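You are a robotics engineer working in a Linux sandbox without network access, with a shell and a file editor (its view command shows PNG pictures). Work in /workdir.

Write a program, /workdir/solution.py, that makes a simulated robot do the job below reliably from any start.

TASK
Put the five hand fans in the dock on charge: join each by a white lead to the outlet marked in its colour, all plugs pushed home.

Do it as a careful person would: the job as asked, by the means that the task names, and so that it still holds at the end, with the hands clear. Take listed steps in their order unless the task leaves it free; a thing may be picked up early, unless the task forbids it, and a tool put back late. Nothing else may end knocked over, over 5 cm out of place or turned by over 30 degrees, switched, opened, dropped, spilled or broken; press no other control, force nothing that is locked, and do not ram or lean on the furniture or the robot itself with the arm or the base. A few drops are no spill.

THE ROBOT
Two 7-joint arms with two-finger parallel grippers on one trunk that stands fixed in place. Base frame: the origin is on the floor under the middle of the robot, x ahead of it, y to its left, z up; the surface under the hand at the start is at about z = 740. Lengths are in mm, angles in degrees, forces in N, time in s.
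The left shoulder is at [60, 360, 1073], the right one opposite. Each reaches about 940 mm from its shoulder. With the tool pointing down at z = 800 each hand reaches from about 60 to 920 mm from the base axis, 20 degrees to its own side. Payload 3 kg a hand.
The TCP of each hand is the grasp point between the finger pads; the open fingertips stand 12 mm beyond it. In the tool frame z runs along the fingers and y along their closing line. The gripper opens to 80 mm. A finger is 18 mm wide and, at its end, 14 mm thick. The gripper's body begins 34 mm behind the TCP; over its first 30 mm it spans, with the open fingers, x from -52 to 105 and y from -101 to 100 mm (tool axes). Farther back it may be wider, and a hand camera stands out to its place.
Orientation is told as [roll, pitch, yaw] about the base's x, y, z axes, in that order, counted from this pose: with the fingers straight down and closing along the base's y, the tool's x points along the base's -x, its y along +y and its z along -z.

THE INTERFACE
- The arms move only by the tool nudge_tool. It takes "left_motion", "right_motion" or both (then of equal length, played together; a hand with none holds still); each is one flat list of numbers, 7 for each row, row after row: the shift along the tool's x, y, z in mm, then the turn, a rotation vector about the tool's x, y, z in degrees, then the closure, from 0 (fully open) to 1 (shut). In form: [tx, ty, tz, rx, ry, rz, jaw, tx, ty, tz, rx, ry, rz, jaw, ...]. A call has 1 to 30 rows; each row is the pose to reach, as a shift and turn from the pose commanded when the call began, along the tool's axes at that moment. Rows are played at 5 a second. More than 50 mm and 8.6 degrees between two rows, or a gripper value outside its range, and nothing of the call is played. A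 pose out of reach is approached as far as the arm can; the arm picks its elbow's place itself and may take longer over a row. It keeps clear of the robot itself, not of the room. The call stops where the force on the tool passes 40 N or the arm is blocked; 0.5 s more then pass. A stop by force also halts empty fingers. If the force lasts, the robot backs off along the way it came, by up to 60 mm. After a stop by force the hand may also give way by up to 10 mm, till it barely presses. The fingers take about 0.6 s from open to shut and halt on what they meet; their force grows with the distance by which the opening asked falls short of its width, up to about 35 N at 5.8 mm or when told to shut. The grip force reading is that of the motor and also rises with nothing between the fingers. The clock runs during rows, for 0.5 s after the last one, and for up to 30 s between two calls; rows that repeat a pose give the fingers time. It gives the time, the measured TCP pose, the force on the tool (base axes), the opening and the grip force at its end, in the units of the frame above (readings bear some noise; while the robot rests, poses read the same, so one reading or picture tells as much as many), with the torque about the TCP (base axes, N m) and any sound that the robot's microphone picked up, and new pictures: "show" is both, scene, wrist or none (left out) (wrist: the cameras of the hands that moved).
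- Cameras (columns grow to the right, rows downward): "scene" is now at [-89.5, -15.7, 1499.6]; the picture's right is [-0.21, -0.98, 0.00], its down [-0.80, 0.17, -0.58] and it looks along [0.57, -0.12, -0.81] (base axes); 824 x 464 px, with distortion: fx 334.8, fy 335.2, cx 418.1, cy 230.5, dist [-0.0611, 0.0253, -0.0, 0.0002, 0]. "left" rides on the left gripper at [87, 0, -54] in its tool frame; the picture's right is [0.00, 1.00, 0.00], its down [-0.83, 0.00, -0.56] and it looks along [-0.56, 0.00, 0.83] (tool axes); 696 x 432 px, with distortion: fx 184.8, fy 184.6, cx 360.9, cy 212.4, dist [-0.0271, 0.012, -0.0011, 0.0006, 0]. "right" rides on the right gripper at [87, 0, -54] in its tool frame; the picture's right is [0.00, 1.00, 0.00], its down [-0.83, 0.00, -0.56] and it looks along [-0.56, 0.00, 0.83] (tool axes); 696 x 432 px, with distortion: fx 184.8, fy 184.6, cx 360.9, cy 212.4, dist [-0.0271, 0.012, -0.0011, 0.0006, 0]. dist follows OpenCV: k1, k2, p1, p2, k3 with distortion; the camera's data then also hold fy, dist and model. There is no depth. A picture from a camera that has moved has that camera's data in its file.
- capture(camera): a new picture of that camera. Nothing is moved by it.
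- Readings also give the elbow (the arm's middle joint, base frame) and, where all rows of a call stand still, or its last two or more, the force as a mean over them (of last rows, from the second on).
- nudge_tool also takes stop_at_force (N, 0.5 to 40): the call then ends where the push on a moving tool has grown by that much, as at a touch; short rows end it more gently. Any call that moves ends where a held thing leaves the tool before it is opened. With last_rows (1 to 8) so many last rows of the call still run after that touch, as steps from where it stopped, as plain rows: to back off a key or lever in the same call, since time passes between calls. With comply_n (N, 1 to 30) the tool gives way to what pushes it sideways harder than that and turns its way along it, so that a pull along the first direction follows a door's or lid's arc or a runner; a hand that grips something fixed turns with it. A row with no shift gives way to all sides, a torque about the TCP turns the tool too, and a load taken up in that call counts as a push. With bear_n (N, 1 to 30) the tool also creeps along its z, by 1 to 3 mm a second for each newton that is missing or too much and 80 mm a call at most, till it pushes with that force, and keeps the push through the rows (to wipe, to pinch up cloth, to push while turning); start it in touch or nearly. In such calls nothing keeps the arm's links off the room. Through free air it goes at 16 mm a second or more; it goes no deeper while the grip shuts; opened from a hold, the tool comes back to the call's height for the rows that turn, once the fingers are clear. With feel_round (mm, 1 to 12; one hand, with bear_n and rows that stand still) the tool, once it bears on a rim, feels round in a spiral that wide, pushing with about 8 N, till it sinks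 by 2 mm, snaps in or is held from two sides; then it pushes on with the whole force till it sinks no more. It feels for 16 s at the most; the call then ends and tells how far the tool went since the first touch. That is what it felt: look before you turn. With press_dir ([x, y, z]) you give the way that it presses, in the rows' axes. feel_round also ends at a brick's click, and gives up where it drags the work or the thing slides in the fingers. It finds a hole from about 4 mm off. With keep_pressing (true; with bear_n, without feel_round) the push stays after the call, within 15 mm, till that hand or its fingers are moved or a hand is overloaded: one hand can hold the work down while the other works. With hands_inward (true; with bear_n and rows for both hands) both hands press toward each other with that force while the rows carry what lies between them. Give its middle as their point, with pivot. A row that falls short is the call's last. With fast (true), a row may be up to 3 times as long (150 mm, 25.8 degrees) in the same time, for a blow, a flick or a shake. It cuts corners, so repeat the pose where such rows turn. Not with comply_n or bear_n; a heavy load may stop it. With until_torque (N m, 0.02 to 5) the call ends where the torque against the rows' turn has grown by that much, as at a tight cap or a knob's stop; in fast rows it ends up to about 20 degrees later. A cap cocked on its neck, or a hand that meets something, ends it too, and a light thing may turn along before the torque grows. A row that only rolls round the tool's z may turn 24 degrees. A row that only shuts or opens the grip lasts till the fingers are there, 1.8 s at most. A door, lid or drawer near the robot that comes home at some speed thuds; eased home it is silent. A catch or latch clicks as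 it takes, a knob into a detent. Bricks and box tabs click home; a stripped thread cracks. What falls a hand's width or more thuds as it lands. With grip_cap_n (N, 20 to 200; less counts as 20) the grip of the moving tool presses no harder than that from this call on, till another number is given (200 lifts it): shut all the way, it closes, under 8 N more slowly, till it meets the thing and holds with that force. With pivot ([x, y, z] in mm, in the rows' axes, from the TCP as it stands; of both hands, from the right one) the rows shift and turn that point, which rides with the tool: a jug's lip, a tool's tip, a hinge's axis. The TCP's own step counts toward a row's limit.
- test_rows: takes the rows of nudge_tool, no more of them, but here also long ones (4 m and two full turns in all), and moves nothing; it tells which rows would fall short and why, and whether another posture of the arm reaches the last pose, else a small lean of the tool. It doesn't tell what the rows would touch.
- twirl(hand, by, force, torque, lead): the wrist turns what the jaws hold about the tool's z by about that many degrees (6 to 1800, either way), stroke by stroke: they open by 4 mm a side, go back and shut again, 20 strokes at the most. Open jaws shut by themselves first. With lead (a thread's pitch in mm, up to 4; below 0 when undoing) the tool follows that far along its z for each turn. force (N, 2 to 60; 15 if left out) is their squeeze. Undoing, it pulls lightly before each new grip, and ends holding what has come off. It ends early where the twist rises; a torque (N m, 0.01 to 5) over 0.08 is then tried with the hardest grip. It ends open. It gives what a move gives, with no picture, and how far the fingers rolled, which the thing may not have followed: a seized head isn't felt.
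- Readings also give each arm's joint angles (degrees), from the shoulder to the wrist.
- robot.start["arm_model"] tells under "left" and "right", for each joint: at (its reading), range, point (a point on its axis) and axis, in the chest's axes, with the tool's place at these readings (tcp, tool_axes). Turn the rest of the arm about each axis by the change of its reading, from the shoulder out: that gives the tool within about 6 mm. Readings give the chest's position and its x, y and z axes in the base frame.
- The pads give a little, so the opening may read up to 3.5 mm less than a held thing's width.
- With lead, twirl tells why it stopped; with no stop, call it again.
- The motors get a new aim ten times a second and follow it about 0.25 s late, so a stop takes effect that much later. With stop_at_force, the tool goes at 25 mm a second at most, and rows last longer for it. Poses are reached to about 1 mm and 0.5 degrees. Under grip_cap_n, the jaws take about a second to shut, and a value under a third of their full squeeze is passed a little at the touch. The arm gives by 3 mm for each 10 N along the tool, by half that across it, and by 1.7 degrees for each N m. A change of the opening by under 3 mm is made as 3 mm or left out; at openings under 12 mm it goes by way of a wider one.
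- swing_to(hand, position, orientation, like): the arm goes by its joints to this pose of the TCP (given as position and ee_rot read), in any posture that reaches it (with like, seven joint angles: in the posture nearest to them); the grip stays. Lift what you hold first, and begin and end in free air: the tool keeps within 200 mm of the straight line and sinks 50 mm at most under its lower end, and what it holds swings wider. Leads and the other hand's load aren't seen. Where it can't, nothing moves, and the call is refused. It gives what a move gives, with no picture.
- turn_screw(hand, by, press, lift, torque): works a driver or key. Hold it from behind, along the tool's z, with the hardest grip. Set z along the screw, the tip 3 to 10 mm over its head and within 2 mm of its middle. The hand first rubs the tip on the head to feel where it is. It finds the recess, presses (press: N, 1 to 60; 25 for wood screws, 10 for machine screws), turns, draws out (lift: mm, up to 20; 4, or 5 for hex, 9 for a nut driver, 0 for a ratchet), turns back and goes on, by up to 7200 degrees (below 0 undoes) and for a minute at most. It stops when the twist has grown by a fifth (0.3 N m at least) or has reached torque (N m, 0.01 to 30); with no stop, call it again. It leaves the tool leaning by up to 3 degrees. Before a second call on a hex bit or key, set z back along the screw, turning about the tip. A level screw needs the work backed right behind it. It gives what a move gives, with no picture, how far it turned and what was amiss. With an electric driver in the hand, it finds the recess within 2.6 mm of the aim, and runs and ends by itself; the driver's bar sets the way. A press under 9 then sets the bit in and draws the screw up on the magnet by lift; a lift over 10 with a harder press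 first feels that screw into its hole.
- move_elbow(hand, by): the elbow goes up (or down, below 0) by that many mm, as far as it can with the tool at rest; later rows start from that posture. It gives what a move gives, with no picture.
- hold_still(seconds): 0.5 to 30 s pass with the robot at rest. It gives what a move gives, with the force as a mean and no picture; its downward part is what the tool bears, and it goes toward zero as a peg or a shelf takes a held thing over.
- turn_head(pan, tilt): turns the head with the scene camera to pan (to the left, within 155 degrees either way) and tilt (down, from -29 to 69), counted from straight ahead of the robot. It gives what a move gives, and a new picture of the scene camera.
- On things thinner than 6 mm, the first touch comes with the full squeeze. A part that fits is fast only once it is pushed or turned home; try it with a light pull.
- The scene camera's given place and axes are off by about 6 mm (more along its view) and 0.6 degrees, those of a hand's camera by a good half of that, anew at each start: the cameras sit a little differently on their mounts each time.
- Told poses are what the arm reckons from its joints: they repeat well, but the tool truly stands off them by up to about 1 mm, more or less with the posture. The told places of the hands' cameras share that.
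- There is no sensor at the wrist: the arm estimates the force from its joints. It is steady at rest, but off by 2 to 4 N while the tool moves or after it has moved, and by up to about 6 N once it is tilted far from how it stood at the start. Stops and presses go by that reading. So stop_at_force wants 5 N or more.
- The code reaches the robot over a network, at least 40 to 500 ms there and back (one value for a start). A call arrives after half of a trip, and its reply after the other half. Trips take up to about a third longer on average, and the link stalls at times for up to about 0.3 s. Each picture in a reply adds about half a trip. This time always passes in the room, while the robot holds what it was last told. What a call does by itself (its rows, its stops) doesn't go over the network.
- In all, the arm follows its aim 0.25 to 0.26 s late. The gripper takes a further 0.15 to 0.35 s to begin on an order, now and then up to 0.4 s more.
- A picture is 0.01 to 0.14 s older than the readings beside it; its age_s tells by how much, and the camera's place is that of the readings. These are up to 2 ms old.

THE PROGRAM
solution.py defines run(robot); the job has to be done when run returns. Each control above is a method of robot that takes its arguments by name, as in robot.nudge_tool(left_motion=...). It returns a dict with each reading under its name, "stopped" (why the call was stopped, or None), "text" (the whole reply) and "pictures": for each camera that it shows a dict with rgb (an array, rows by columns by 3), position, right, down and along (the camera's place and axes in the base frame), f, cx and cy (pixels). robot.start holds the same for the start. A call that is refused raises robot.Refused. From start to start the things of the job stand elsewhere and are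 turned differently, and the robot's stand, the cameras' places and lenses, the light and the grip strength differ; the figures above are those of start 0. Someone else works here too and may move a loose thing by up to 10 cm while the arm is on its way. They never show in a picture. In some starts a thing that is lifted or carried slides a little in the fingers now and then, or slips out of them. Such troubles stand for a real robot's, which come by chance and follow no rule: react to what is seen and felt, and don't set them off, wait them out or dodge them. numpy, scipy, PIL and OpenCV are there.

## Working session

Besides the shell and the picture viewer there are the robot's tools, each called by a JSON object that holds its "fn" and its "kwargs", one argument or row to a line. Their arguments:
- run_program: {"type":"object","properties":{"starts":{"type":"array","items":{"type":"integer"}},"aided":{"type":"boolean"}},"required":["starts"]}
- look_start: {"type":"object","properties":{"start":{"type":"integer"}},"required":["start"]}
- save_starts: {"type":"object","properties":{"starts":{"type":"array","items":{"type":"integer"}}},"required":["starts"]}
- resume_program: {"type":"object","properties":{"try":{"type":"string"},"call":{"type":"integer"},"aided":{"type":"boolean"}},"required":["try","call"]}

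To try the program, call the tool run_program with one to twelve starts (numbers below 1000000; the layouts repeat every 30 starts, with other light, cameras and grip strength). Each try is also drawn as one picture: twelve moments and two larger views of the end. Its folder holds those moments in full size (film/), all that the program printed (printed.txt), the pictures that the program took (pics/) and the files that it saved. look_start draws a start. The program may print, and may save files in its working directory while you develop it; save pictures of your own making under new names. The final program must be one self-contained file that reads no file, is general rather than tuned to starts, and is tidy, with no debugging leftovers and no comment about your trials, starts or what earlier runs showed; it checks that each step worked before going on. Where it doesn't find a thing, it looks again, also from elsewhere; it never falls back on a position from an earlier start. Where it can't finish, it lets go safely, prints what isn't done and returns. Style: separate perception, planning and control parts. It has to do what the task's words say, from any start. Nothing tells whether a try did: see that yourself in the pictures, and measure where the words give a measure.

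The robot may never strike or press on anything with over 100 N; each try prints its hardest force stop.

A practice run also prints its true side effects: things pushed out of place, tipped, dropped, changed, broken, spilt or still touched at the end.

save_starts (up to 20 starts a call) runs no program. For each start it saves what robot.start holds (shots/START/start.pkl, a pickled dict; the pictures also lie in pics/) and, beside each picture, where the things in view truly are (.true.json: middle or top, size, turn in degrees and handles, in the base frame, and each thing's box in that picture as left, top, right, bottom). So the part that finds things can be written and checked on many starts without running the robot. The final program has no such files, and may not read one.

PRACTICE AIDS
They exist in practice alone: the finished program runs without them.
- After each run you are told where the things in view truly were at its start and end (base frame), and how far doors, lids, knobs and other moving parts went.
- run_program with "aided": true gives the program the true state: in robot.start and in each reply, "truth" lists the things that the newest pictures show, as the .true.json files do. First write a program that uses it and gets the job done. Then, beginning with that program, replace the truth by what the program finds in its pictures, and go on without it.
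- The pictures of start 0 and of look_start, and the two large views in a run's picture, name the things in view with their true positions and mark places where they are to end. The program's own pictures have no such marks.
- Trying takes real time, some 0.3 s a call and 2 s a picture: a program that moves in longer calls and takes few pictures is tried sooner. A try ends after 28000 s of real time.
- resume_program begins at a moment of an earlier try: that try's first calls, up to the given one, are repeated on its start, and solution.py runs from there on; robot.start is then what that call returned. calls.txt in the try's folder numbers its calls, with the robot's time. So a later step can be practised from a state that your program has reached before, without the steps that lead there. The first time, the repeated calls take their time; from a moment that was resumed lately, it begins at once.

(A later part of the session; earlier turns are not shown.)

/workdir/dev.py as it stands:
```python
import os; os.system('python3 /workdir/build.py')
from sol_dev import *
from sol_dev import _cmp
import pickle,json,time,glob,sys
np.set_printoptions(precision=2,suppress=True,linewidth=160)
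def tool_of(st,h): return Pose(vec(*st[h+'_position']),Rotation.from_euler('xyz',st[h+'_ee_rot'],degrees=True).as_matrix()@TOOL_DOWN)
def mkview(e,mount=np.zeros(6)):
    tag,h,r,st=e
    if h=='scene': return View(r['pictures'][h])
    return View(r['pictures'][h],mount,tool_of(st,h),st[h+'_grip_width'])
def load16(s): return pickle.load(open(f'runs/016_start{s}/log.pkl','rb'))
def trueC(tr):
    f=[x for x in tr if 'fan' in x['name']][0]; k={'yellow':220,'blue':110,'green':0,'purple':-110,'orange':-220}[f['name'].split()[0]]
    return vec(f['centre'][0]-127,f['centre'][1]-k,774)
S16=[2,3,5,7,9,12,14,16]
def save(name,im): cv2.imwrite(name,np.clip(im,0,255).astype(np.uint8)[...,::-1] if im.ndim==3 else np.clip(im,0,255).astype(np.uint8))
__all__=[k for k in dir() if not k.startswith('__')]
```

{"fn": "resume_program", "kwargs": {
  "try": "058_start126",
  "call": 362,
  "aided": true
}}

```text
start 126: the program ran to its end; ended at 815 s after 58 calls; force stops 0; side effects: none; picture: runs/061_start126/film.png
truly, at the start (base frame, mm): white lead middle [433.0, 317.0, 742.0]; large plug middle [421.0, 207.0, 744.0], turned -176.0 degrees; small plug middle [459.0, 209.0, 744.0], turned -176.0 degrees; white lead middle [325.0, 308.0, 742.0]; large plug middle [335.0, 198.0, 744.0], turned -165.0 degrees; small plug middle [372.0, 207.0, 744.0], turned -165.0 degrees; white lead middle [347.0, -8.0, 742.0]; large plug middle [351.0, 103.0, 744.0], turned -12.0 degrees; small plug middle [388.0, 95.0, 744.0], turned -12.0 degrees; white lead middle [414.0, -222.0, 742.0]; large plug middle [392.0, -113.0, 744.0], turned 1.0 degrees; small plug middle [430.0, -112.0, 744.0], turned 1.0 degrees; white lead middle [324.0, -283.0, 742.0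]; large plug middle [336.0, -173.0, 744.0], turned -16.0 degrees; small plug middle [373.0, -183.0, 744.0], turned -16.0 degrees; orange hand fan middle [597.0, -180.0, 769.0], turned -90.0 degrees
truly, at the end (base frame, mm): white lead middle [433.0, 317.0, 742.0]; large plug middle [421.0, 207.0, 744.0], turned -176.0 degrees; small plug middle [459.0, 209.0, 744.0], turned -176.0 degrees; white lead middle [534.0, 188.0, 798.0]; large plug middle [469.0, 131.0, 788.0], turned 90.0 degrees; small plug middle [588.0, 150.0, 794.0], turned 92.0 degrees; white lead middle [566.0, -1.0, 802.0]; large plug middle [470.0, 40.0, 788.0], turned 90.0 degrees; small plug middle [587.0, 39.0, 794.0], turned 89.0 degrees; white lead middle [413.0, -222.0, 742.0]; large plug middle [392.0, -112.0, 744.0], turned -1.0 degrees; small plug middle [430.0, -112.0, 744.0], turned 1.0 degrees; white lead middle [495.0, -78.0, 779.0]; large plug middle [341.0, 14.0, 746.0], turned 56.0 degrees; small plug middle [587.0, -71.0, 794.0], turned 90.0 degrees; green hand fan middle [597.0, 39.0, 769.0], turned -90.0 degrees
```

```bash
cd /workdir; cut -c1-200 runs/061_start126/log.txt | grep -v -E "tether|lane"; python3 vv.py 061_start126 3 1.12 160,100,560,390 $(grep -E "\] v " runs/061_start126/log.txt | awk '{print $3}')
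```

```text
[725] survey 0 [0, 1, 2, 3, 4] 5 plugs; l[329.  10. 749.] h165 r90 p-0 s0.67 e[0.5 0.2 0.1] tilt87
[725]   leads *[- -140,-30 d53] [-11,167 -49,165 d16c] [-39,-151 -77,-152 d22c]
[725] state 90.0 165.12 -0.03 {'big': 85, 'end': 20, 'low': 12}
[738] close 5 l[329.  10. 749.] h165 r90 p-0 s0.67 e[0.5 0.2 0.1] tilt87
[743] down 1.17 [-1.4  1.5  1. ]
[745] grip 8.4
[745] roll 85
[757] down 1.45 [0.6 2.5 0.2]
[758] v 6
[762] v 7
[764] v 8
[773] survey 1 [9, 10] 5 plugs; l[332.  11. 749.] h159 r90 p-0 s0.68 e[-0.5  1.2 -0.2] tilt85 / s[ 429. -108.  747.] h90 r90 p-0 s0.64 e[-3.9 -2.8  1.5] tilt90
[773] state 90.0 158.59 -0.06 {'big': -85, 'end': -20, 'low': 12}
[781] close 11 l[332.  11. 749.] h159 r90 p-0 s0.68 e[-0.5  1.2 -0.2] tilt85
[787] down 0.96 [-1.5  0.6  0.1]
[788] grip 8.4
[788] roll -85
[799] down 1.37 [-0.4 -0.8  0.4]
[800] v 12
[804] v 13
[806] v 14
[814] survey 2 [15, 16] 5 plugs; 
[814] state 0.01 146.7 -0.04
```

View /workdir/v/m.png

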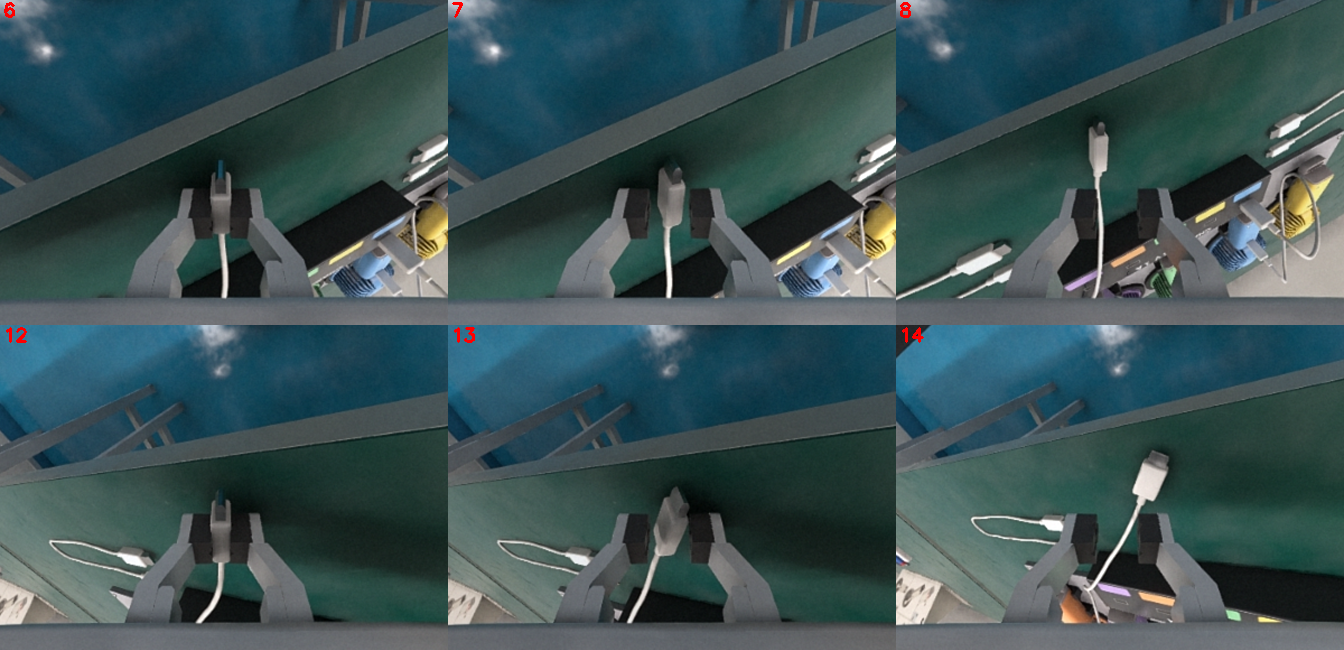

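```bash
cd /workdir && wc -l src/*.py && cat src/h_job.py
```

```text
   150 src/a_base.py
    82 src/b_view.py
   166 src/c_dock.py
   215 src/d_plug.py
   255 src/e_table.py
   126 src/e_trail.py
   556 src/f_plan.py
   192 src/g_ctl.py
   737 src/h_job.py
  2479 total


# ============================================================================
# The job
# ============================================================================

TABLE_GUESS = 740.0
PARKING = vec(400, 560, 1060)
# (yaw, tilt, the camera's place in the dock's frame) for the left hand; mirrored for the right.
CALIBRATION_VIEWS = [(0, -34, (0, 0, 190)), (0, 10, (-10, 60, 170)), (0, 45, (-110, 0, 125)),
                     (-55, 0, (-50, 85, 160)), (-110, -15, (10, 70, 175))]
SURVEY_PLACES = [(-45, -130, 215), (-120, -20, 200), (-45, 90, 215), (-120, 200, 200), (-30, 310, 205)]
FAR_SURVEY_PLACE = (-100, 440, 200)
# The camera's place and the tool's tilt.
DOCK_VIEWS = [(-90, -100, 175, 10), (10, -60, 230, -15), (-60, 0, 195, 0), (10, 60, 230, -15), (-90, 100, 175, 10)]
LOOSE_OPENING = 10.0        # hides little of a picture and still can't shut on a cord
SURVEY_REACH = 130.0        # how far past the robot's middle a hand's camera goes
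ROUNDS = 4
STEPS_PER_PLUG = 14
FEELING_FORCE, PUSH_FORCE = 15.0, 28.0      # a firm push beside the hole would turn the plug in the fingers
TRIALS_PER_HOLE = 32
LEANS = (0, -5, 4, -10, 8, -15, 12, -20)     # with which a plug is pushed that sticks part way


class Job:
    def __init__(self, robot):
        self.robot = robot
        self.arms = {hand: Arm(robot, hand) for hand in SIDE}
        self.working = None             # the arm that is over the table
        self.rough_dock = None          # the dock's frame as the head's camera has it
        self.leads = []                 # the unfinished leads as last seen
        self.lead = None                # the one of them that is being worked on
        self.seated = set()             # (shape, fan) of each plug that is home
        self.begin_plug()

    def begin_plug(self):
        self.setbacks = self.spreads = self.scrapes_in_a_row = self.carries_in_a_row = 0
        self.hitch_ruled_out = False
        self.tried_places = []          # (point, radius) where a plug has been laid down
        self.tried_grasps = []          # where the cord has been reached for
        self.approached = None          # (hand, station) of the grasp that is under way
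        self.blocked = []               # such grasps in the course of which an arm didn't get through

    # ---- arms

    def park(self, arm):
        arm.withdraw(PARKING * (1, arm.side, 1))

    def take_over(self, hand):
        """Get the other arm out of the way, and this one ready over the table."""
        arm = self.arms[hand]
        if self.working not in (None, arm):
            self.park(self.working)
        elif self.working is arm:
            along = np.clip(arm.side * arm.dock.frame.local(arm.station.p)[1], 0, 300)
            arm.withdraw(arm.dock.frame.apply((-80, arm.side * along, 220)))
        self.working = arm
        return arm

    def route(self, arm, goal):
        """Stations that lead up, over everything, and to the place above goal."""
        height = (arm.dock.table if arm.dock else TABLE_GUESS) + TRAVEL_HEIGHT
        rise = [arm.station.at_height(height)] if arm.station.p[2] < height - 25 else []
        return rise + [goal if goal.p[2] > height - 25 else goal.at_height(height)]

    def look_from(self, arm, station):
        arm.move(*self.route(arm, station), station)
        return arm.look()

    # ---- the dock

    def find_dock(self):
        best = (None, 0.0)
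        for pan, tilt in ((0, 54), (-18, 50), (18, 50), (0, 40)):
            view = View(self.robot.turn_head(pan=pan, tilt=tilt)["pictures"]["scene"])
            best = max(best, locate_dock(view, TABLE_GUESS), key=lambda found: found[1])
            if best[1] > 2.7:
                break
        return best[0]

    def measure_dock(self, arm):
        rough = self.rough_dock
        for attempt in range(3):
            frame, views = rough.nudged(vec(-15 * attempt, 20 * attempt * arm.side, 0, 0, 0, 0)), []
            for yaw, tilt, place in CALIBRATION_VIEWS:
                place = frame.apply(vec(*place) * (1, arm.side, 1))
                views.append(self.look_from(arm, camera_station(place, heading(frame.R[:, 0]) + yaw * arm.side, tilt)))
                if len(views) == 1:
                    rough, _ = locate_labels(views[0], rough)
                    frame = frame if attempt else rough
            result = calibrate(views, rough)
            if result:
                arm.mount, arm.dock = result
                debug("dock", arm.hand, arm.mount, arm.dock.frame.p, arm.dock.yaw, arm.dock.outlet_of_fan)  #DBG
                return
        raise Setback("the dock could not be measured")

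    def check_dock(self):
        """Strike off the plugs that no longer stand in their holes."""
        arm = self.take_over(self.working.hand)
        views = self.dock_views(arm, arm.dock.frame.p)
        debug("final", views[-1].no)  #DBG
        for shape, fan in list(self.seated):
            if gone_from(views, shape, self.hole(arm, shape, fan), arm.dock.frame.R[:, 0]):
                print(f"The {shape.name} plug of fan {fan + 1} from the left has come out.")
                self.seated.remove((shape, fan))
        self.leads = [lead for lead in self.leads if lead.socket is None or self.half_done(self.fan_of(lead))]
        self.leads += [Lead(socket=arm.dock.sockets[fan]) for fan in range(len(ROW))
                       if self.half_done(fan) and fan not in map(self.fan_of, self.leads)]
        for arm in self.arms.values():
            arm.heard.clear()

    def half_done(self, fan):
        return (SMALL, fan) in self.seated and (LARGE, fan) not in self.seated

    def fan_of(self, lead):
        """The fan that a lead is plugged into, or None."""
        if lead.socket is None:
            return None
        return np.argmin(np.linalg.norm(self.working.dock.sockets - lead.socket, axis=1))

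    def hole(self, arm, shape, fan):
        return arm.dock.sockets[fan] if shape is SMALL else arm.dock.outlets[arm.dock.outlet_of_fan[fan]]

    # ---- the table

    def survey_views(self, arm, places):
        arm.opening = LOOSE_OPENING
        farthest = -SURVEY_REACH - arm.side * arm.dock.frame.p[1]
        places = [arm.dock.frame.apply((x, max(y, farthest) * arm.side, z)) for x, y, z in places]
        if np.linalg.norm(places[-1] - arm.station.p) < np.linalg.norm(places[0] - arm.station.p):
            places.reverse()
        return [self.look_from(arm, camera_station(place, arm.dock.yaw)) for place in places]

    def dock_views(self, arm, place):
        """Pictures of the dock, from above and from the front, round this place in its row."""
        arm.opening = LOOSE_OPENING
        middle = arm.side * max(arm.side * arm.dock.frame.local(place)[1], -60 - arm.side * arm.dock.frame.p[1])
        return [self.look_from(arm, camera_station(arm.dock.frame.apply((x, middle + y, z)), arm.dock.yaw, tilt))
                for x, y, z, tilt in DOCK_VIEWS]

    def take_stock(self, arm, views):
        """Find the plugs in these pictures of the table and regroup the leads."""
        survey = Survey(views, arm.dock, obstacles(arm.dock, [self.hole(arm, *key) for key in self.seated]))
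        debug_survey(arm, survey)  #DBG
        self.leads = pair_plugs(survey, self.leads, len(self.lacking(LARGE)))
        return survey

    def overview(self):
        """Look over the whole table with both hands, each of which first measures the dock."""
        views = []
        for hand in SIDE:
            arm = self.take_over(hand)
            if not arm.dock:
                self.measure_dock(arm)
            views += self.survey_views(arm, SURVEY_PLACES[1:] + [FAR_SURVEY_PLACE] * bool(self.seated))
        edge = self.take_stock(arm, views).front_edge()
        for arm in self.arms.values():
            arm.dock.edge = edge if np.isinf(arm.dock.edge) else arm.dock.edge

    def survey(self, arm):
        """Look over this arm's part of the table, from other places after a setback, and find the lead in hand."""
        places = np.array(SURVEY_PLACES) + [(0, 0, 0), (-25, 40, 0), (25, -40, 0)][self.setbacks % 3]
        outermost = max([arm.side * arm.dock.frame.local(p.pose.p)[1] for p in self.lead.plugs], default=0)
        if outermost > 340 or self.setbacks > 1:
            places = np.vstack([places, FAR_SURVEY_PLACE])
        survey = self.take_stock(arm, self.survey_views(arm, places))
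        same = [lead for lead in self.leads if lead.socket is self.lead.socket]
        if not same:
            self.leads.append(self.lead)
            raise Setback("no lead is in sight")
        self.lead = min(same, key=lambda lead: unlike(lead, self.lead) + 40 * (not lead.small) + 0.01 * sum(
            np.linalg.norm(lead.plugs[0].pose.p - old.pose.p) for old in self.lead.plugs if lead.plugs))
        for lead in self.leads:
            if lead.socket is not None and lead.large:
                lead.lane = find_lane(survey, lead.large, lead.socket)
        debug_leads(self)  #DBG
        return survey

    # ---- handling plugs on the table

    def approach(self, arm, plug, station, opening):
        """Look from above a station and come down close over it. Returns the plug as seen there, and the station
        moved with it."""
        arm.opening, self.approached = opening, (arm.hand, station)
        arm.go(*self.route(arm, station), station.shifted(45 * UP), step=32)
        view = arm.look()
        seen = plug_at(view, plug)
        debug_plug("close", view, seen)  #DBG
        if not seen:
            raise Setback(f"the {plug.shape.name} plug is no longer where it was")
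        return seen, arm.close_in(station.following(plug.pose, seen.pose), (16,))

    def untried(self, arm, grasp):
        """Whether this grasp is unlike those that the arm couldn't see through."""
        return not any(hand == arm.hand and np.linalg.norm(station.p - grasp.station.p) < 25
                       and np.linalg.norm(station.angles - grasp.station.angles) < 40 for hand, station in self.blocked)

    def best_grasps(self, arm, plug, relief, limit, leans=(0, -15, 15)):
        """The best grasp from above under this cost, the best with the hand the other way round, and the best of
        those that lean otherwise."""
        kinds = {}
        for grasp in upright_grasps(arm.hand, plug, relief, leans):
            if grasp.cost < limit and self.untried(arm, grasp):
                kinds.setdefault(faces_tip(grasp.station, plug), {}).setdefault(grasp.station.tilt, grasp)
        return [grasp for rank in itertools.zip_longest(*[kind.values() for kind in kinds.values()])
                for grasp in rank if grasp]

    def lower(self, arm, station, beyond=0.0):
        """Go down to a station, or a little beyond, till something is felt. Returns the height above the station."""
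        for height, step in ((4.0, 4.0), (-beyond, 1.5)):
            if arm.station.p[2] > station.p[2] + height and arm.move(station.shifted(height * UP), step=step,
                                                                     rest=int(height <= 0), stop_at_force=6.0):
                break
        debug("down", arm.pose.p[2] - station.p[2], arm.force)  #DBG
        return arm.pose.p[2] - station.p[2]

    def touch_down(self, arm, station, beyond=0.0):
        """Go down till something is felt, and lift the fingers just enough to open or shut without scraping."""
        self.lower(arm, station, beyond)
        arm.move(arm.station.shifted(0.8 * UP), rest=0)

    def take(self, arm, plug, station):
        """From just above the leaning grasp, touch the table and shut. Returns the plug in tool axes."""
        gap = self.lower(arm, station, 2.5)
        gap = gap if gap < 1.5 else self.lower(arm, station, 2.5)
        if gap > 2.5:
            raise Setback("the hand met something above the table")
        arm.shut()
        debug("grip", arm.width)  #DBG
        if not arm.holds_flat(plug.shape, 0.9):
            raise Setback(f"the fingers didn't shut cleanly on the {plug.shape.name} plug")
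        arm.taken_at = arm.station
        held = arm.pose.inverse() @ lying(plug.shape, plug.pose.p, arm.station.yaw + 180,
                                          arm.pose.p[2] - fingertip_depth(GRASP_TILT) - max(gap - 0.7, 0))
        return Plug(plug.shape, Pose(held.p * (1, 0, 1), TOOL_DOWN @ turn(0, GRASP_TILT, 0) @ turn(0, 0, 180)))

    def let_go(self, arm):
        """Open a little and draw the fingers back along themselves."""
        arm.taken_at, arm.way_back = None, []
        arm.open(min(arm.width + 9, FULL_OPENING))
        arm.move(arm.station.shifted(-32 * arm.aim.R[:, 2] + 6 * UP), step=12, rest=0)

    def can_insert(self, arm, way, grasp, hole):
        """Whether the arm can go this way to a leaning grasp, and on from there to the hole."""
        over = Station(hole + (-10, 0, 90), arm.dock.yaw, 20)
        return arm.can_follow(*way, grasp, *low_way(grasp, over), over)

    def plan_carry(self, arm, survey, lead, plug, hole, limit, avoid):
        """The best grasp under this cost and a resting place, both in reach: (grasp, place, lift), or None."""
        grasps = self.best_grasps(arm, plug, Relief(survey, self.leads, plug), limit)[:2]
        if not grasps:
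            return None
        relief = Relief(survey, self.leads, plug, with_own_cord=False)
        places = resting_places(arm.hand, plug, lead, relief, (arm.dock.edge + 26, 60), hole, self.tried_places + avoid)
        places = [place for cost, place in places[:8] if cost < places[0][0] + 40 + 20 * self.setbacks]
        for grasp, place in itertools.product(grasps, places):
            start, end = grasp.station, grasp.station.following(plug.pose, place)
            leaning = leaning_station(arm.hand, Plug(plug.shape, place), relief.table)
            if faces_tip(start, plug) and abs(end.yaw - leaning.yaw) > 90:
                continue
            lift = carrying_height(grasp, end, place.R[:, 0], relief)
            way = carrying_way(start, end, place.R[:, 0], lift, lead, arm.dock)
            if arm.can_follow(*self.route(arm, start), start, *way, leaning.shifted(40 * UP), leaning):
                return grasp, place, lift
        return None

    def grip(self, arm, plug, grasp):
        """Take a plug from above. Returns it as seen just before."""
        seen, start = self.approach(arm, plug, grasp.station, grasp.opening)
        if self.lower(arm, start) > 4.0:
            raise Setback("the fingers met something above the table")
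        if arm.shut() < 5:
            raise Setback(f"the fingers missed the {plug.shape.name} plug")
        debug("grip", arm.width)  #DBG
        arm.taken_at, self.scrapes_in_a_row = arm.station, 0
        return seen

    def carry(self, arm, lead, plug, grasp, place, lift):
< truncated lines 291-456 >
...n ((-40, -55), (0, 0), (-40, 55), (-90, 0))]
        views = [self.look_from(arm, clear_of(relief, station)) for station in stations]
        for grasp in self.best_grasps(arm, plug, relief, 2 * CLEAN) if lies_under(views, *crossing) else []:
            for place, way in unfolding_ways(arm.hand, grasp.station, plug, lead.small, relief):
                if arm.can_follow(*self.route(arm, grasp.station), grasp.station, *way):
                    debug("unfold", grasp.cost, grasp.station.angles, arm.dock.frame.local(place.p), way[-1].angles)  #DBG
                    self.grip(arm, plug, grasp)
                    arm.go(*way, within=35, step=12, rest=0)
                    plug.pose, other.cord, self.hitch_ruled_out = place, None, True
                    self.let_go(arm)
                    if not self.spread(self.take_over(arm.hand), survey, hole, by=lead.large):
                        self.lead = other
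                    return True
        self.hitch_ruled_out = True
        return False

    def pick(self, arm, survey, plug, hole):
        """Get the plug into the leaning grasp and return it in tool axes; or, where that can't be done yet, move it
        or a plug that is in its way, and return None."""
        relief = Relief(survey, self.leads, plug)
        grasp = leaning_grasp(arm.hand, plug, relief)
        debug("leaning", bool(grasp), "PINNED" * int(relief.pinned), plug.roll, plug.pitch, plug.lowest - relief.table)  #DBG
        if grasp and self.untried(arm, grasp) and self.can_insert(arm, self.route(arm, grasp.station), grasp.station, hole):
            return self.take(arm, *self.approach(arm, plug, grasp.station, grasp.opening))
        partly_hidden = len(self.lead.plugs) < 2      # its other plug may hang over the table's edge
        if (partly_hidden or self.carries_in_a_row >= 2) and self.spread(arm, survey, hole):
            return None
        may_scrape = self.scrapes_in_a_row < 3 and not plug.on_edge
        plan = self.plan_carry(arm, survey, self.lead, plug, hole, CLEAN, [])
        if not plan and (may_scrape and self.scrape(arm, plug, relief) or self.spread(arm, survey, hole)
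                         or self.clear_away(arm, survey, plug, hole) or self.haul(arm, survey, plug.shape, hole)):
            return None
        plan = plan or self.plan_carry(arm, survey, self.lead, plug, hole, np.inf, [])
        if not plan:
            raise Setback(f"the {plug.shape.name} plug can't be got at")
        relief = Relief(survey, self.leads, plug, with_own_cord=False)
        self.carries_in_a_row += 1
        self.carry(arm, self.lead, plug, *plan)
        if faces_tip(arm.station, plug) and self.can_insert(arm, [], leaning_station(arm.hand, plug, relief.table), hole):
            return self.regrasp(arm, plug, relief)
        debug("no regrasp", faces_tip(arm.station, plug))  #DBG
        self.let_go(arm)
        return None

    def clear_away(self, arm, survey, plug, hole):
        """Carry off a plug that keeps the fingers from this one, if there is one that can be taken."""
        for lead, other in [(lead, other) for lead in self.leads for other in lead.plugs if other is not plug]:
            if np.linalg.norm(other.pose.p - plug.pose.p) > 65:
                continue
            grasps = upright_grasps(arm.hand, plug, Relief(survey, self.leads, plug).without([other]))
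            plan = any(grasp.cost < CLEAN + 4 for grasp in grasps) and self.plan_carry(
                arm, survey, lead, other, hole if lead is self.lead else None, CLEAN, [(plug.pose.p, 85.0)] * 2)
            if plan:
                self.carry(arm, lead, other, *plan)
                self.let_go(arm)
                return True
        return False

    # ---- plugging in

    def check_hold(self, arm, view, held):
        if not arm.holds_flat(held.shape):
            raise Setback(f"the {held.shape.name} plug has turned in the fingers or slipped out")
        seen = plug_in_fingers(view, Plug(held.shape, arm.pose @ held.pose))
        debug_plug("held", view, seen)  #DBG
        pose = arm.pose.inverse() @ seen.pose
        debug("held change", held.pose.local(pose.p), rotvec_of(held.pose.R.T @ pose.R), arm.width)  #DBG
        return Plug(held.shape, pose) if seen.score > 0.3 else held

    def check_hole(self, arm, view, shape, hole):
        """The hole, moved sideways to where the picture that shows the held plug has it."""
        frame = Pose(hole, arm.dock.frame.R)
        aside = find_middle(view, frame, (-22, 6), 20.0)
        debug("hole", aside)  #DBG
        return frame.apply((0, aside, 0)) if abs(aside) < 2.6 else hole

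    def push(self, arm, start, mouth, force=PUSH_FORCE):
        """Push straight down from start. Returns how far the hand then is below mouth, and ahead of it."""
        arm.move(start.at_height(mouth.p[2] - 20), step=1.3, stop_at_force=max(force - max(arm.force[2], 0), 6))
        debug("push", arm.pose.p - mouth.p, arm.force, arm.snapped, arm.width)  #DBG
        drift, _, height = (arm.pose.p - mouth.p) @ arm.dock.frame.R
        if arm.force[2] > 10:
            arm.move(arm.station.shifted(0.25 * arm.force[2] * UP), step=2)
        return -height, drift

    def work_home(self, arm, held, hole, lean, depth, drift):
        """Drive home a plug that sticks part way, leaning it against the way that each push drives the hand.

        It is never pulled out, as that would lift a fan."""
        shape, tried = held.shape, [lean] * int(depth < 4.5)
        for _ in range(9):
            if depth > shape.tip[0] + 2.5:      # the fingers have slid along the plug
                depth = 3.5
                arm.open(shape.body[1] + 4)
                arm.go(arm.station.at_height(leaning_mouth(hole, held, arm.dock, lean).p[2] - depth), step=2)
                arm.shut()
                if not arm.holds_flat(shape):
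                    return
            wanted = lean + 2.5 * drift * (abs(drift) > 1.2) - 1
            lean = min(LEANS, key=lambda other: abs(other - wanted) + 7 * tried.count(other))
            tried.append(lean)
            debug("lean", lean)  #DBG
            mouth = leaning_mouth(hole, held, arm.dock, lean)
            arm.move(mouth.shifted(-depth * UP), step=1.0, stop_at_force=14.0)
            depth, drift = self.push(arm, arm.station, mouth)
            if arm.snapped:
                return

    def sweep(self, arm, mouth, side):
        """Brush a cord off the hole with the held plug's tip, coming from this side."""
        start, end = mouth.shifted(13 * side + 1.5 * UP), mouth.shifted(-6 * side + 1.5 * UP)
        arm.go(start.shifted(9 * UP), step=4)
        debug("sweep", side)  #DBG
        if self.lower(arm, start) < 1.2:
            arm.move(end, step=2, stop_at_force=6.0)

    def transfer(self, arm, survey, held, hole):
        """Bring the held plug upright over its hole."""
        start, over = arm.station, insertion_station(hole, held, arm.dock, 70)
        near = replace(over, tilt=25.0).shifted(10 * UP)
        landing = landing_place(Relief(survey, self.leads).without(self.lead.plugs, self.lead.cord), hole)
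        ways = transfer_ways(start, near, self.lead, arm.dock, landing)
        way = next((way for way in ways if arm.can_follow(*way, near)), ways[-1])
        debug("transfer", [w is way for w in ways].index(True), len(ways), arm.dock.frame.local(landing))  #DBG
        if held.shape is SMALL and way is not ways[-1]:
            yaw = arm.dock.yaw
            self.lead.large = Plug(LARGE, lying(LARGE, landing + 35 * direction(yaw), yaw + 180, arm.dock.table), 0.5)
        arm.go(start.shifted(25 * UP + 6 * unit(over.p - start.p)), step=10, rest=0)
        if arm.move(*way, near, step=16 if held.shape is SMALL else 28, rest=0) not in (None, OUT_OF_REACH):
            raise Setback(f"the {held.shape.name} plug didn't get to its hole")
        arm.way_back = [near, *way[:-3:-1]]
        clear = over.shifted(vec(-62, 0, 5))
        arm.ease_wrist(over, over.shifted(-100 * UP), clear, clear.shifted(100 * UP))

    def find_hole(self, arm, held, hole):
        """Feel round till the held plug's tip goes in. Returns (place, lean, depth, drift) after a firm push."""
        forward, left, _ = arm.dock.frame.R.T
        misses, sides, face = [], [left, -left, -forward], 0.3
        while len(misses) < TRIALS_PER_HOLE and arm.holds_flat(held.shape):
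            x, y, lean = next_trial(misses)
            place = hole + x * forward + y * left
            mouth = leaning_mouth(place, held, arm.dock, lean)
            debug("aim", (float(x), float(y), round(lean)))  #DBG
            depth, drift = self.push(arm, arm.close_in(mouth, (4, 2.5)), mouth, FEELING_FORCE)
            touched = (x + drift, y + (arm.pose.p - mouth.p) @ left)
            if arm.snapped or depth > face + 0.9:
                if not arm.snapped or depth < held.shape.tip[0] - 1:
                    depth, drift = self.push(arm, arm.station, mouth)
                if arm.snapped or depth > face + 1.9:
                    return place, lean, depth, drift
            arm.go(arm.station.shifted((max(depth, 0) + 4) * UP), step=3, rest=0)
            if depth < -1.3 and sides:
                self.sweep(arm, mouth, sides.pop(0))
            else:
                misses.append(np.clip(touched, (x - 1, y - 1), (x + 1, y + 1)))
                face = max(depth, -1.0)
        return None

    def plug_in(self, arm, held, hole):
        shape, view = held.shape, arm.look()
        held, hole = self.check_hold(arm, view, held), self.check_hole(arm, view, shape, hole)
        arm.close_in(leaning_mouth(hole, held, arm.dock, 0), (22, 9))
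        arm.heard.discard("snap")
        entry = self.find_hole(arm, held, hole)
        if entry and not arm.snapped:
            self.work_home(arm, held, *entry)
        if not arm.snapped:
            debug_after(self, arm)  #DBG
            raise Setback(f"the {shape.name} plug didn't go into its hole")
        self.let_go(arm)
        arm.move(arm.station.shifted(-60 * arm.aim.R[:, 2] + 10 * UP), step=20, rest=0)
        debug_after(self, arm)  #DBG

    # ---- one fan

    def recover(self, arm):
        """Lay back what the fingers hold, and get clear."""
        if arm.taken_at and arm.width > 5:
            if arm.way_back:
                arm.move(arm.station.at_height(arm.way_back[0].p[2]), *arm.way_back, step=20, rest=0)
            arm.move(*self.route(arm, arm.taken_at), arm.taken_at.shifted(14 * UP), step=20)
            self.touch_down(arm, arm.taken_at, 1.0)
        self.let_go(arm)

    def advance(self, arm, fan, shape, failures):
        """Look at the table and do the next thing that brings this fan's plug nearer to its hole."""
        self.approached = None
        survey, hole = self.survey(arm), self.hole(arm, shape, fan)
        plug = self.lead.plug(shape)
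        if self.unhitch(arm, survey, hole):
            return
        if failures >= (3 if plug else 1) and (self.spread(arm, survey, hole) or self.haul(arm, survey, shape, hole)):
            return
        if not plug:
            raise Setback(f"the {shape.name} plug isn't in sight")
        held = self.pick(arm, survey, plug, hole)
        if held:
            self.transfer(arm, survey, held, hole)
            if shape is LARGE and "pop" in arm.heard:
                raise Setback("a plug has come out")
            self.plug_in(arm, held, hole)
            self.seated.add((shape, fan))

    def hand_for(self, fan, shape, other):
        """The hand on the side of the plug or its fan, or else the other one."""
        plug, dock = self.lead.plug(shape), self.working.dock
        offset = dock.frame.local(plug.pose.p)[1] if plug else 0.0
        side = offset if abs(offset) > 190 else ROW[fan] or (-plug.axis[1] if plug and shape is SMALL else self.working.side)
        other = other and (not plug or abs(plug.pose.p[1]) < 260)
        return "left" if (side > 0) != other else "right"

    def seat(self, fan, shape):
        self.begin_plug()
        in_a_row = 0
        for _ in range(STEPS_PER_PLUG):
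            try:
                if any("pop" in arm.heard for arm in self.arms.values()):
                    self.check_dock()
                if shape is LARGE and not self.half_done(fan):
                    break
                arm = self.take_over(self.hand_for(fan, shape, self.setbacks % 5 > 2))
                self.advance(arm, fan, shape, in_a_row)
                in_a_row = 0
            except Setback as setback:
                print(f"Trying again: {setback}.")
                if isinstance(setback, Blocked) and self.approached:
                    self.blocked.append(self.approached)
                self.recover(self.working)
                self.setbacks, in_a_row = self.setbacks + 1, in_a_row + 1
            if (shape, fan) in self.seated:
                return True
            if in_a_row == 6:
                break
        return False

    def connect(self, fan):
        dock = self.working.dock
        if (SMALL, fan) in self.seated:
            self.lead = next(lead for lead in self.leads if self.fan_of(lead) == fan)
        else:
            free = [lead for lead in self.leads if lead.socket is None]
            if not free:
                return
            self.lead = lead_for(fan, self.lacking(SMALL), free, dock)
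            if not self.seat(fan, SMALL):
                return
            self.lead.small, self.lead.cord, self.lead.socket = None, None, dock.sockets[fan]
        if self.seat(fan, LARGE):
            self.leads.remove(self.lead)

    # ---- all fans

    def lacking(self, shape):
        return [fan for fan in range(len(ROW)) if (shape, fan) not in self.seated]

    def work(self):
        for arm in self.arms.values():
            self.park(arm)
        self.rough_dock = self.find_dock()
        for _ in range(ROUNDS):
            fans = self.lacking(LARGE)
            if not fans:
                break
            self.overview()
            while fans:
                fan = next_fan(fans, self.working.dock)
                debug("FAN", fan, self.working.dock.edge)  #DBG
                self.connect(fan)
                fans.remove(fan)
            self.check_dock()

    def finish(self):
        """Get the hands clear and tell what is left undone."""
        if self.working:
            if self.working.width < LOOSE_OPENING - 2 or self.working.taken_at:
                self.recover(self.working)
            with contextlib.suppress(Setback):
                self.park(self.working)
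        for shape in (SMALL, LARGE):
            for fan in self.lacking(shape):
                print(f"Not done: the {shape.name} plug for fan {fan + 1} from the left isn't home.")
        _print("seated", len(self.seated), "setbacks", _D["n"])  #DBG


def run(robot):
    job = Job(robot)
    try:
        job.work()
    except Setback as setback:
        print(f"Stopping: {setback}.")
    finally:
        job.finish()
        debug_end(robot)  #DBG
```

```bash
cd /workdir && cat src/g_ctl.py && cat x8.py && cat xl.py
```

```text
# ============================================================================
# Control
# ============================================================================

OUT_OF_REACH = "out of reach"
PADS_GIVE = 0.7


class Setback(Exception):
    """A step didn't work out; the job looks again and goes on from what it finds."""


class Blocked(Setback):
    """An arm didn't get through."""


class Arm:
    """One arm with its gripper and camera."""

    def __init__(self, robot, hand):
        self.robot, self.hand, self.side = robot, hand, SIDE[hand]
        self.shoulder = SHOULDER * (1, self.side, 1)
        self.reply = robot.start
        self.mount = np.zeros(6)
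        self.dock = None
        self.heard = set()              # "snap" once a plug has gone home, "pop" once one has come out
        self.taken_at = None            # the station at which the plug in the fingers was picked up
        self.way_back = []              # stations that lead back toward it with the cord clear of the dock
        self.opening = min(self.width, FULL_OPENING)
        self.station = Station(np.zeros(3))
        self._adopt_pose()

    @property
    def pose(self):
        angles = Rotation.from_euler("xyz", self.reply[self.hand + "_ee_rot"], degrees=True)
        return Pose(vec(*self.reply[self.hand + "_position"]), angles.as_matrix() @ TOOL_DOWN)

    @property
    def width(self):
        return self.reply[self.hand + "_grip_width"]

    @property
    def force(self):
        return vec(*self.reply[self.hand + "_contact_force"])

    @property
    def snapped(self):
        return "snap" in self.heard

    def _adopt_pose(self):
        """Count from the measured pose, as the robot does after a stop."""
        self.aim = self.pose
        pitch, roll, yaw = Rotation.from_matrix(self.aim.R @ TOOL_DOWN).as_euler("yxz", degrees=True)
        self.station = Station(self.aim.p, self.station.yaw + wrap(yaw - self.station.yaw), -pitch, roll)

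    def _note(self, reply):
        self.reply = reply
        sounds = " ".join(line for line in reply["text"].splitlines() if line.startswith("heard"))
        self.heard |= {sound for sound in ("snap", "pop") if sound in sounds}
        debug_reply(self, reply)  #DBG

    def _path(self, stations, step, angle):
        path, here = [], self.station
        for goal in stations:
            swing = np.linalg.norm(goal.angles - here.angles)
            count = max(1, int(np.ceil(max(np.linalg.norm(goal.p - here.p) / step, swing / angle))))
            path += [here.toward(goal, (k + 1) / count) for k in range(count)]
            here = goal
        return path

    def _rows(self, path):
        closure = 1 - self.opening / FULL_OPENING
        rows = [(*self.aim.local(s.p), *rotvec_of(self.aim.R.T @ s.pose.R), closure) for s in path]
        return {self.hand + "_motion": [float(value) for row in rows for value in row]}

    def can_follow(self, *stations):
        for step, angle in ((30, 10), (45, 14), (65, 18), (100, 25), (200, 45), (400, 90)):
            path = self._path(stations, step, angle)
            if len(path) <= 30:
                try:
                    return "fall short" not in self.robot.test_rows(**self._rows(path))["text"]
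                except self.robot.Refused:
                    break
        return False

    def _just_missed(self):
        """The row, if any, of which the last call fell short by little for its height over the table."""
        miss = re.search(r"row (\d+): .*?short by ([\d.]+) mm and ([\d.]+) degrees", self.reply["text"])
        room = min(30.0, 0.4 * (self.pose.p[2] - self.dock.table - 15)) if self.dock else 0.0
        return int(miss[1]) if miss and float(miss[2]) < room and float(miss[3]) < 10 else None

    def move(self, *stations, step=40.0, rest=1, **options):
        """Go through these stations, cutting corners that are just out of reach. Returns why the move ended early,
        or None."""
        path, misses = self._path(stations, step, 7.5), 0
        path += path[-1:] * rest
        while path:
            part = path[:20]
            try:
                self._note(self.robot.nudge_tool(**self._rows(part), **options))
            except self.robot.Refused as refusal:
                self._adopt_pose()
                return str(refusal)
            self.station, self.aim = part[-1], part[-1].pose
            short = OUT_OF_REACH in self.reply["text"] or np.linalg.norm(self.pose.p - self.aim.p) > 12
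            if not (short or self.reply["stopped"]):
                path = path[20:]
                continue
            row, misses = self._just_missed(), misses + 1
            self._adopt_pose()
            if self.reply["stopped"] or not row or misses > 25 or np.linalg.norm(part[row - 1].p - path[-1].p) < 1:
                return self.reply["stopped"] or OUT_OF_REACH
            path = self._path(path[row:], 45.0, 8.0)
        return None

    def go(self, *stations, within=0.0, **options):
        """A move that has to get through, or, if its end is out of reach, to come within this distance of it."""
        why = self.move(*stations, **options)
        if why and not (why == OUT_OF_REACH and np.linalg.norm(self.pose.p - stations[-1].p) < within):
            debug("stopped", why[:90], self.force)  #DBG
            raise Blocked(f"the {self.hand} arm didn't get through")

    def close_in(self, target, heights, **options):
        """Come down over a target by stages, each making up for what the arm missed sideways in the last."""
        offset = np.zeros(3)
        for height in heights:
            self.go(target.shifted(height * UP + offset), step=14, **options)
            offset = offset + np.clip(0.9 * (target.p - self.pose.p) * (1, 1, 0), -2, 2)
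        return target.shifted(offset)

    def open(self, opening):
        self.opening = opening
        self.move(self.station, rest=2)

    def shut(self, gently=False):
        """Shut the fingers. Returns the width of what they hold."""
        self.opening = 0.0
        for _ in range(2):
            if not self.move(self.station, rest=6 if gently else 2, grip_cap_n=20 if gently else 200):
                break
        return self.width

    def holds_flat(self, shape, tolerance=1.5):
        """Whether the fingers are shut on the narrow sides of such a plug."""
        return abs(self.width + PADS_GIVE - shape.body[1]) <= tolerance

    def ease_wrist(self, goal, *stations):
        """Go to goal in a posture from which the further stations are in reach. If need be the wrist is taken round
        first: the hand leans back, turns aside, leans forward again and turns back."""
        cord_side = np.copysign(1, self.taken_at.yaw - goal.yaw)
        detours = [[]] + [[replace(goal, tilt=tilt), replace(goal, tilt=tilt, yaw=goal.yaw + swing),
                           replace(goal, yaw=goal.yaw + swing)]
                          for tilt in (10, -15) for swing in cord_side * vec(40, 70, -40, -70, 100, -100)]
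        for further in (stations, stations, stations[:1]):
            detour = next((way for way in detours if self.can_follow(*way, goal, *further)), None)
            debug("ease", detour and detour[1].angles, self.reply[self.hand + "_joint angles"]) if detour != [] else 0  #DBG
            if detour is not None and not self.move(*detour, goal, step=16, rest=2) and self.can_follow(*further):
                return
        self.go(goal, step=16, rest=2)

    def look(self):
        reply = self.robot.capture(camera=self.hand)
        view = View(reply["pictures"][self.hand], self.mount, self.pose, self.width)
        debug_view(self, reply, view)  #DBG
        return view

    def _swing(self, place):
        like = [-self.side * heading(place - self.shoulder), -20, 0, 145, 0, 58, 0]
        try:
            self._note(self.robot.swing_to(hand=self.hand, position=[float(v) for v in place],
                                           orientation=[0.0, 0.0, 0.0], like=[float(v) for v in like]))
        except self.robot.Refused:
            return False
        self.station = Station(place)
        self._adopt_pose()
        return np.linalg.norm(self.pose.p - place) < 20

    def withdraw(self, place):
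        """Rise clear of everything and swing to this place, into the posture in the middle of the joints' ranges."""
        high = self.station.at_height(max(self.station.p[2], place[2]))
        unfolded = high.shifted(150 * unit((high.p - self.shoulder) * (1, 1, 0)))
        for station in (high, replace(high, tilt=0.0), unfolded, replace(unfolded, tilt=0.0),
                        high.toward(Station(place), 0.5), Station(place), None):
            if station:
                self.move(station, rest=0)
            if (self.pose.p[2] > place[2] - 50 or not station) and self._swing(place):
                return
            debug("withdraw failed", self.pose.p, self.reply[self.hand + "_joint angles"])  #DBG
        if np.linalg.norm(self.pose.p - place) > 40:
            raise Setback(f"the {self.hand} arm couldn't draw back")
import xl,sys
run,fan,seated,hand,par=sys.argv[1],int(sys.argv[2]),sys.argv[3],sys.argv[4],eval(sys.argv[5])
xl.make(run,f'''
fan={fan}; pars={par}; J.seated={{(SMALL if s[0]=='S' else LARGE,int(s[1])) for s in "{seated}".split(',')}}
arm=J.working=J.arms['{hand}']; J.lead=Lead(socket=arm.dock.sockets[fan]); J.leads=[J.lead]
S=J.survey(J.take_over('{hand}')); plug=J.lead.large
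for par in pars:
    debug('state',plug.roll,heading(plug.axis),plug.pitch,par)
    if not plug.on_edge: break
    g=[g for g in upright_grasps(arm.hand,plug,Relief(S,J.leads,plug),(0,)) if faces_tip(g.station,plug)][0]
    seen=J.grip(arm,plug,g); s=arm.station
    mid=arm.pose.local(seen.pose.p)
    def at(h,roll):
        st=replace(s,roll=roll); return replace(st,p=vec(*s.pose.apply(mid)[:2],dock.table+h)-st.pose.R@mid)
    for big in (par['big'],.8*par['big'],.6*par['big'],par['end']):
        way=[at(60,0),at(120,.4*big),at(120,big),at(120,big),at(70,par['end']),at(par['low']+8,par['end'])]
        if arm.can_follow(*way): break
    debug('roll',big)
    arm.move(*way,step=12); J.lower(arm,at(par['low'],par['end'])); arm.move(arm.station.shifted(2*UP)); debug('v',arm.look().no)
    arm.taken_at=None; arm.move(arm.station.shifted(par.get('up',0)*UP)); arm.open(par.get('open',20)); debug('v',arm.look().no); arm.move(arm.station.shifted(40*UP),step=12); debug('v',arm.look().no)
    arm.move(replace(arm.station,roll=0).shifted(60*UP))
    views=[J.look_from(arm,camera_station(seen.pose.p+d,dock.yaw)) for d in ((0,-50,170),(0,50,170))]
    S=J.take_stock(arm,views); plug=min([p for p in S.plugs if p.shape is LARGE],key=lambda p:np.linalg.norm(p.pose.p-seen.pose.p))
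debug('state',plug.roll,heading(plug.axis),plug.pitch)
''')
# helper: build an experiment solution. xl.make(RUN, body) ; body gets J (with docks), robot
import pickle,os,numpy as np
def make(run,body,extra=''):
    D=pickle.load(open(f'runs/{run}/dbg.pkl','rb')); os.system('python3 build.py out'); st={}
    for s in D['surveys']:
        v=D['views'][s['views'][-1]]; st[v['hand']]=(v['mount'].tolist(),[np.array(a).tolist() for a in s['dock']])
    body='\n'.join('        '+l for l in body.strip('\n').split('\n'))
    open('solution.py','a').write(f'''
{extra}
def snap(robot,tag=''):
    r=robot.capture(camera='scene'); _D.setdefault('scenes',[]).append((_D['t'],cv2.imencode('.jpg',r['pictures']['scene']['rgb'])[1]))
    debug('snap',len(_D['scenes'])-1,tag); return r.get('truth')
def run(robot):
    J=Job(robot)
    for h,(m,d) in {st}.items():
        a=J.arms[h]; a.mount=np.array(m); a.dock=Dock(Pose(np.array(d[0]),np.array(d[1])),np.array(d[2]),np.array(d[3]),d[4]); a.dock.edge=-168.0
    L,R=J.arms['left'],J.arms['right']; dock=L.dock
    try:
{body}
    finally: debug_end(robot)
''')
```

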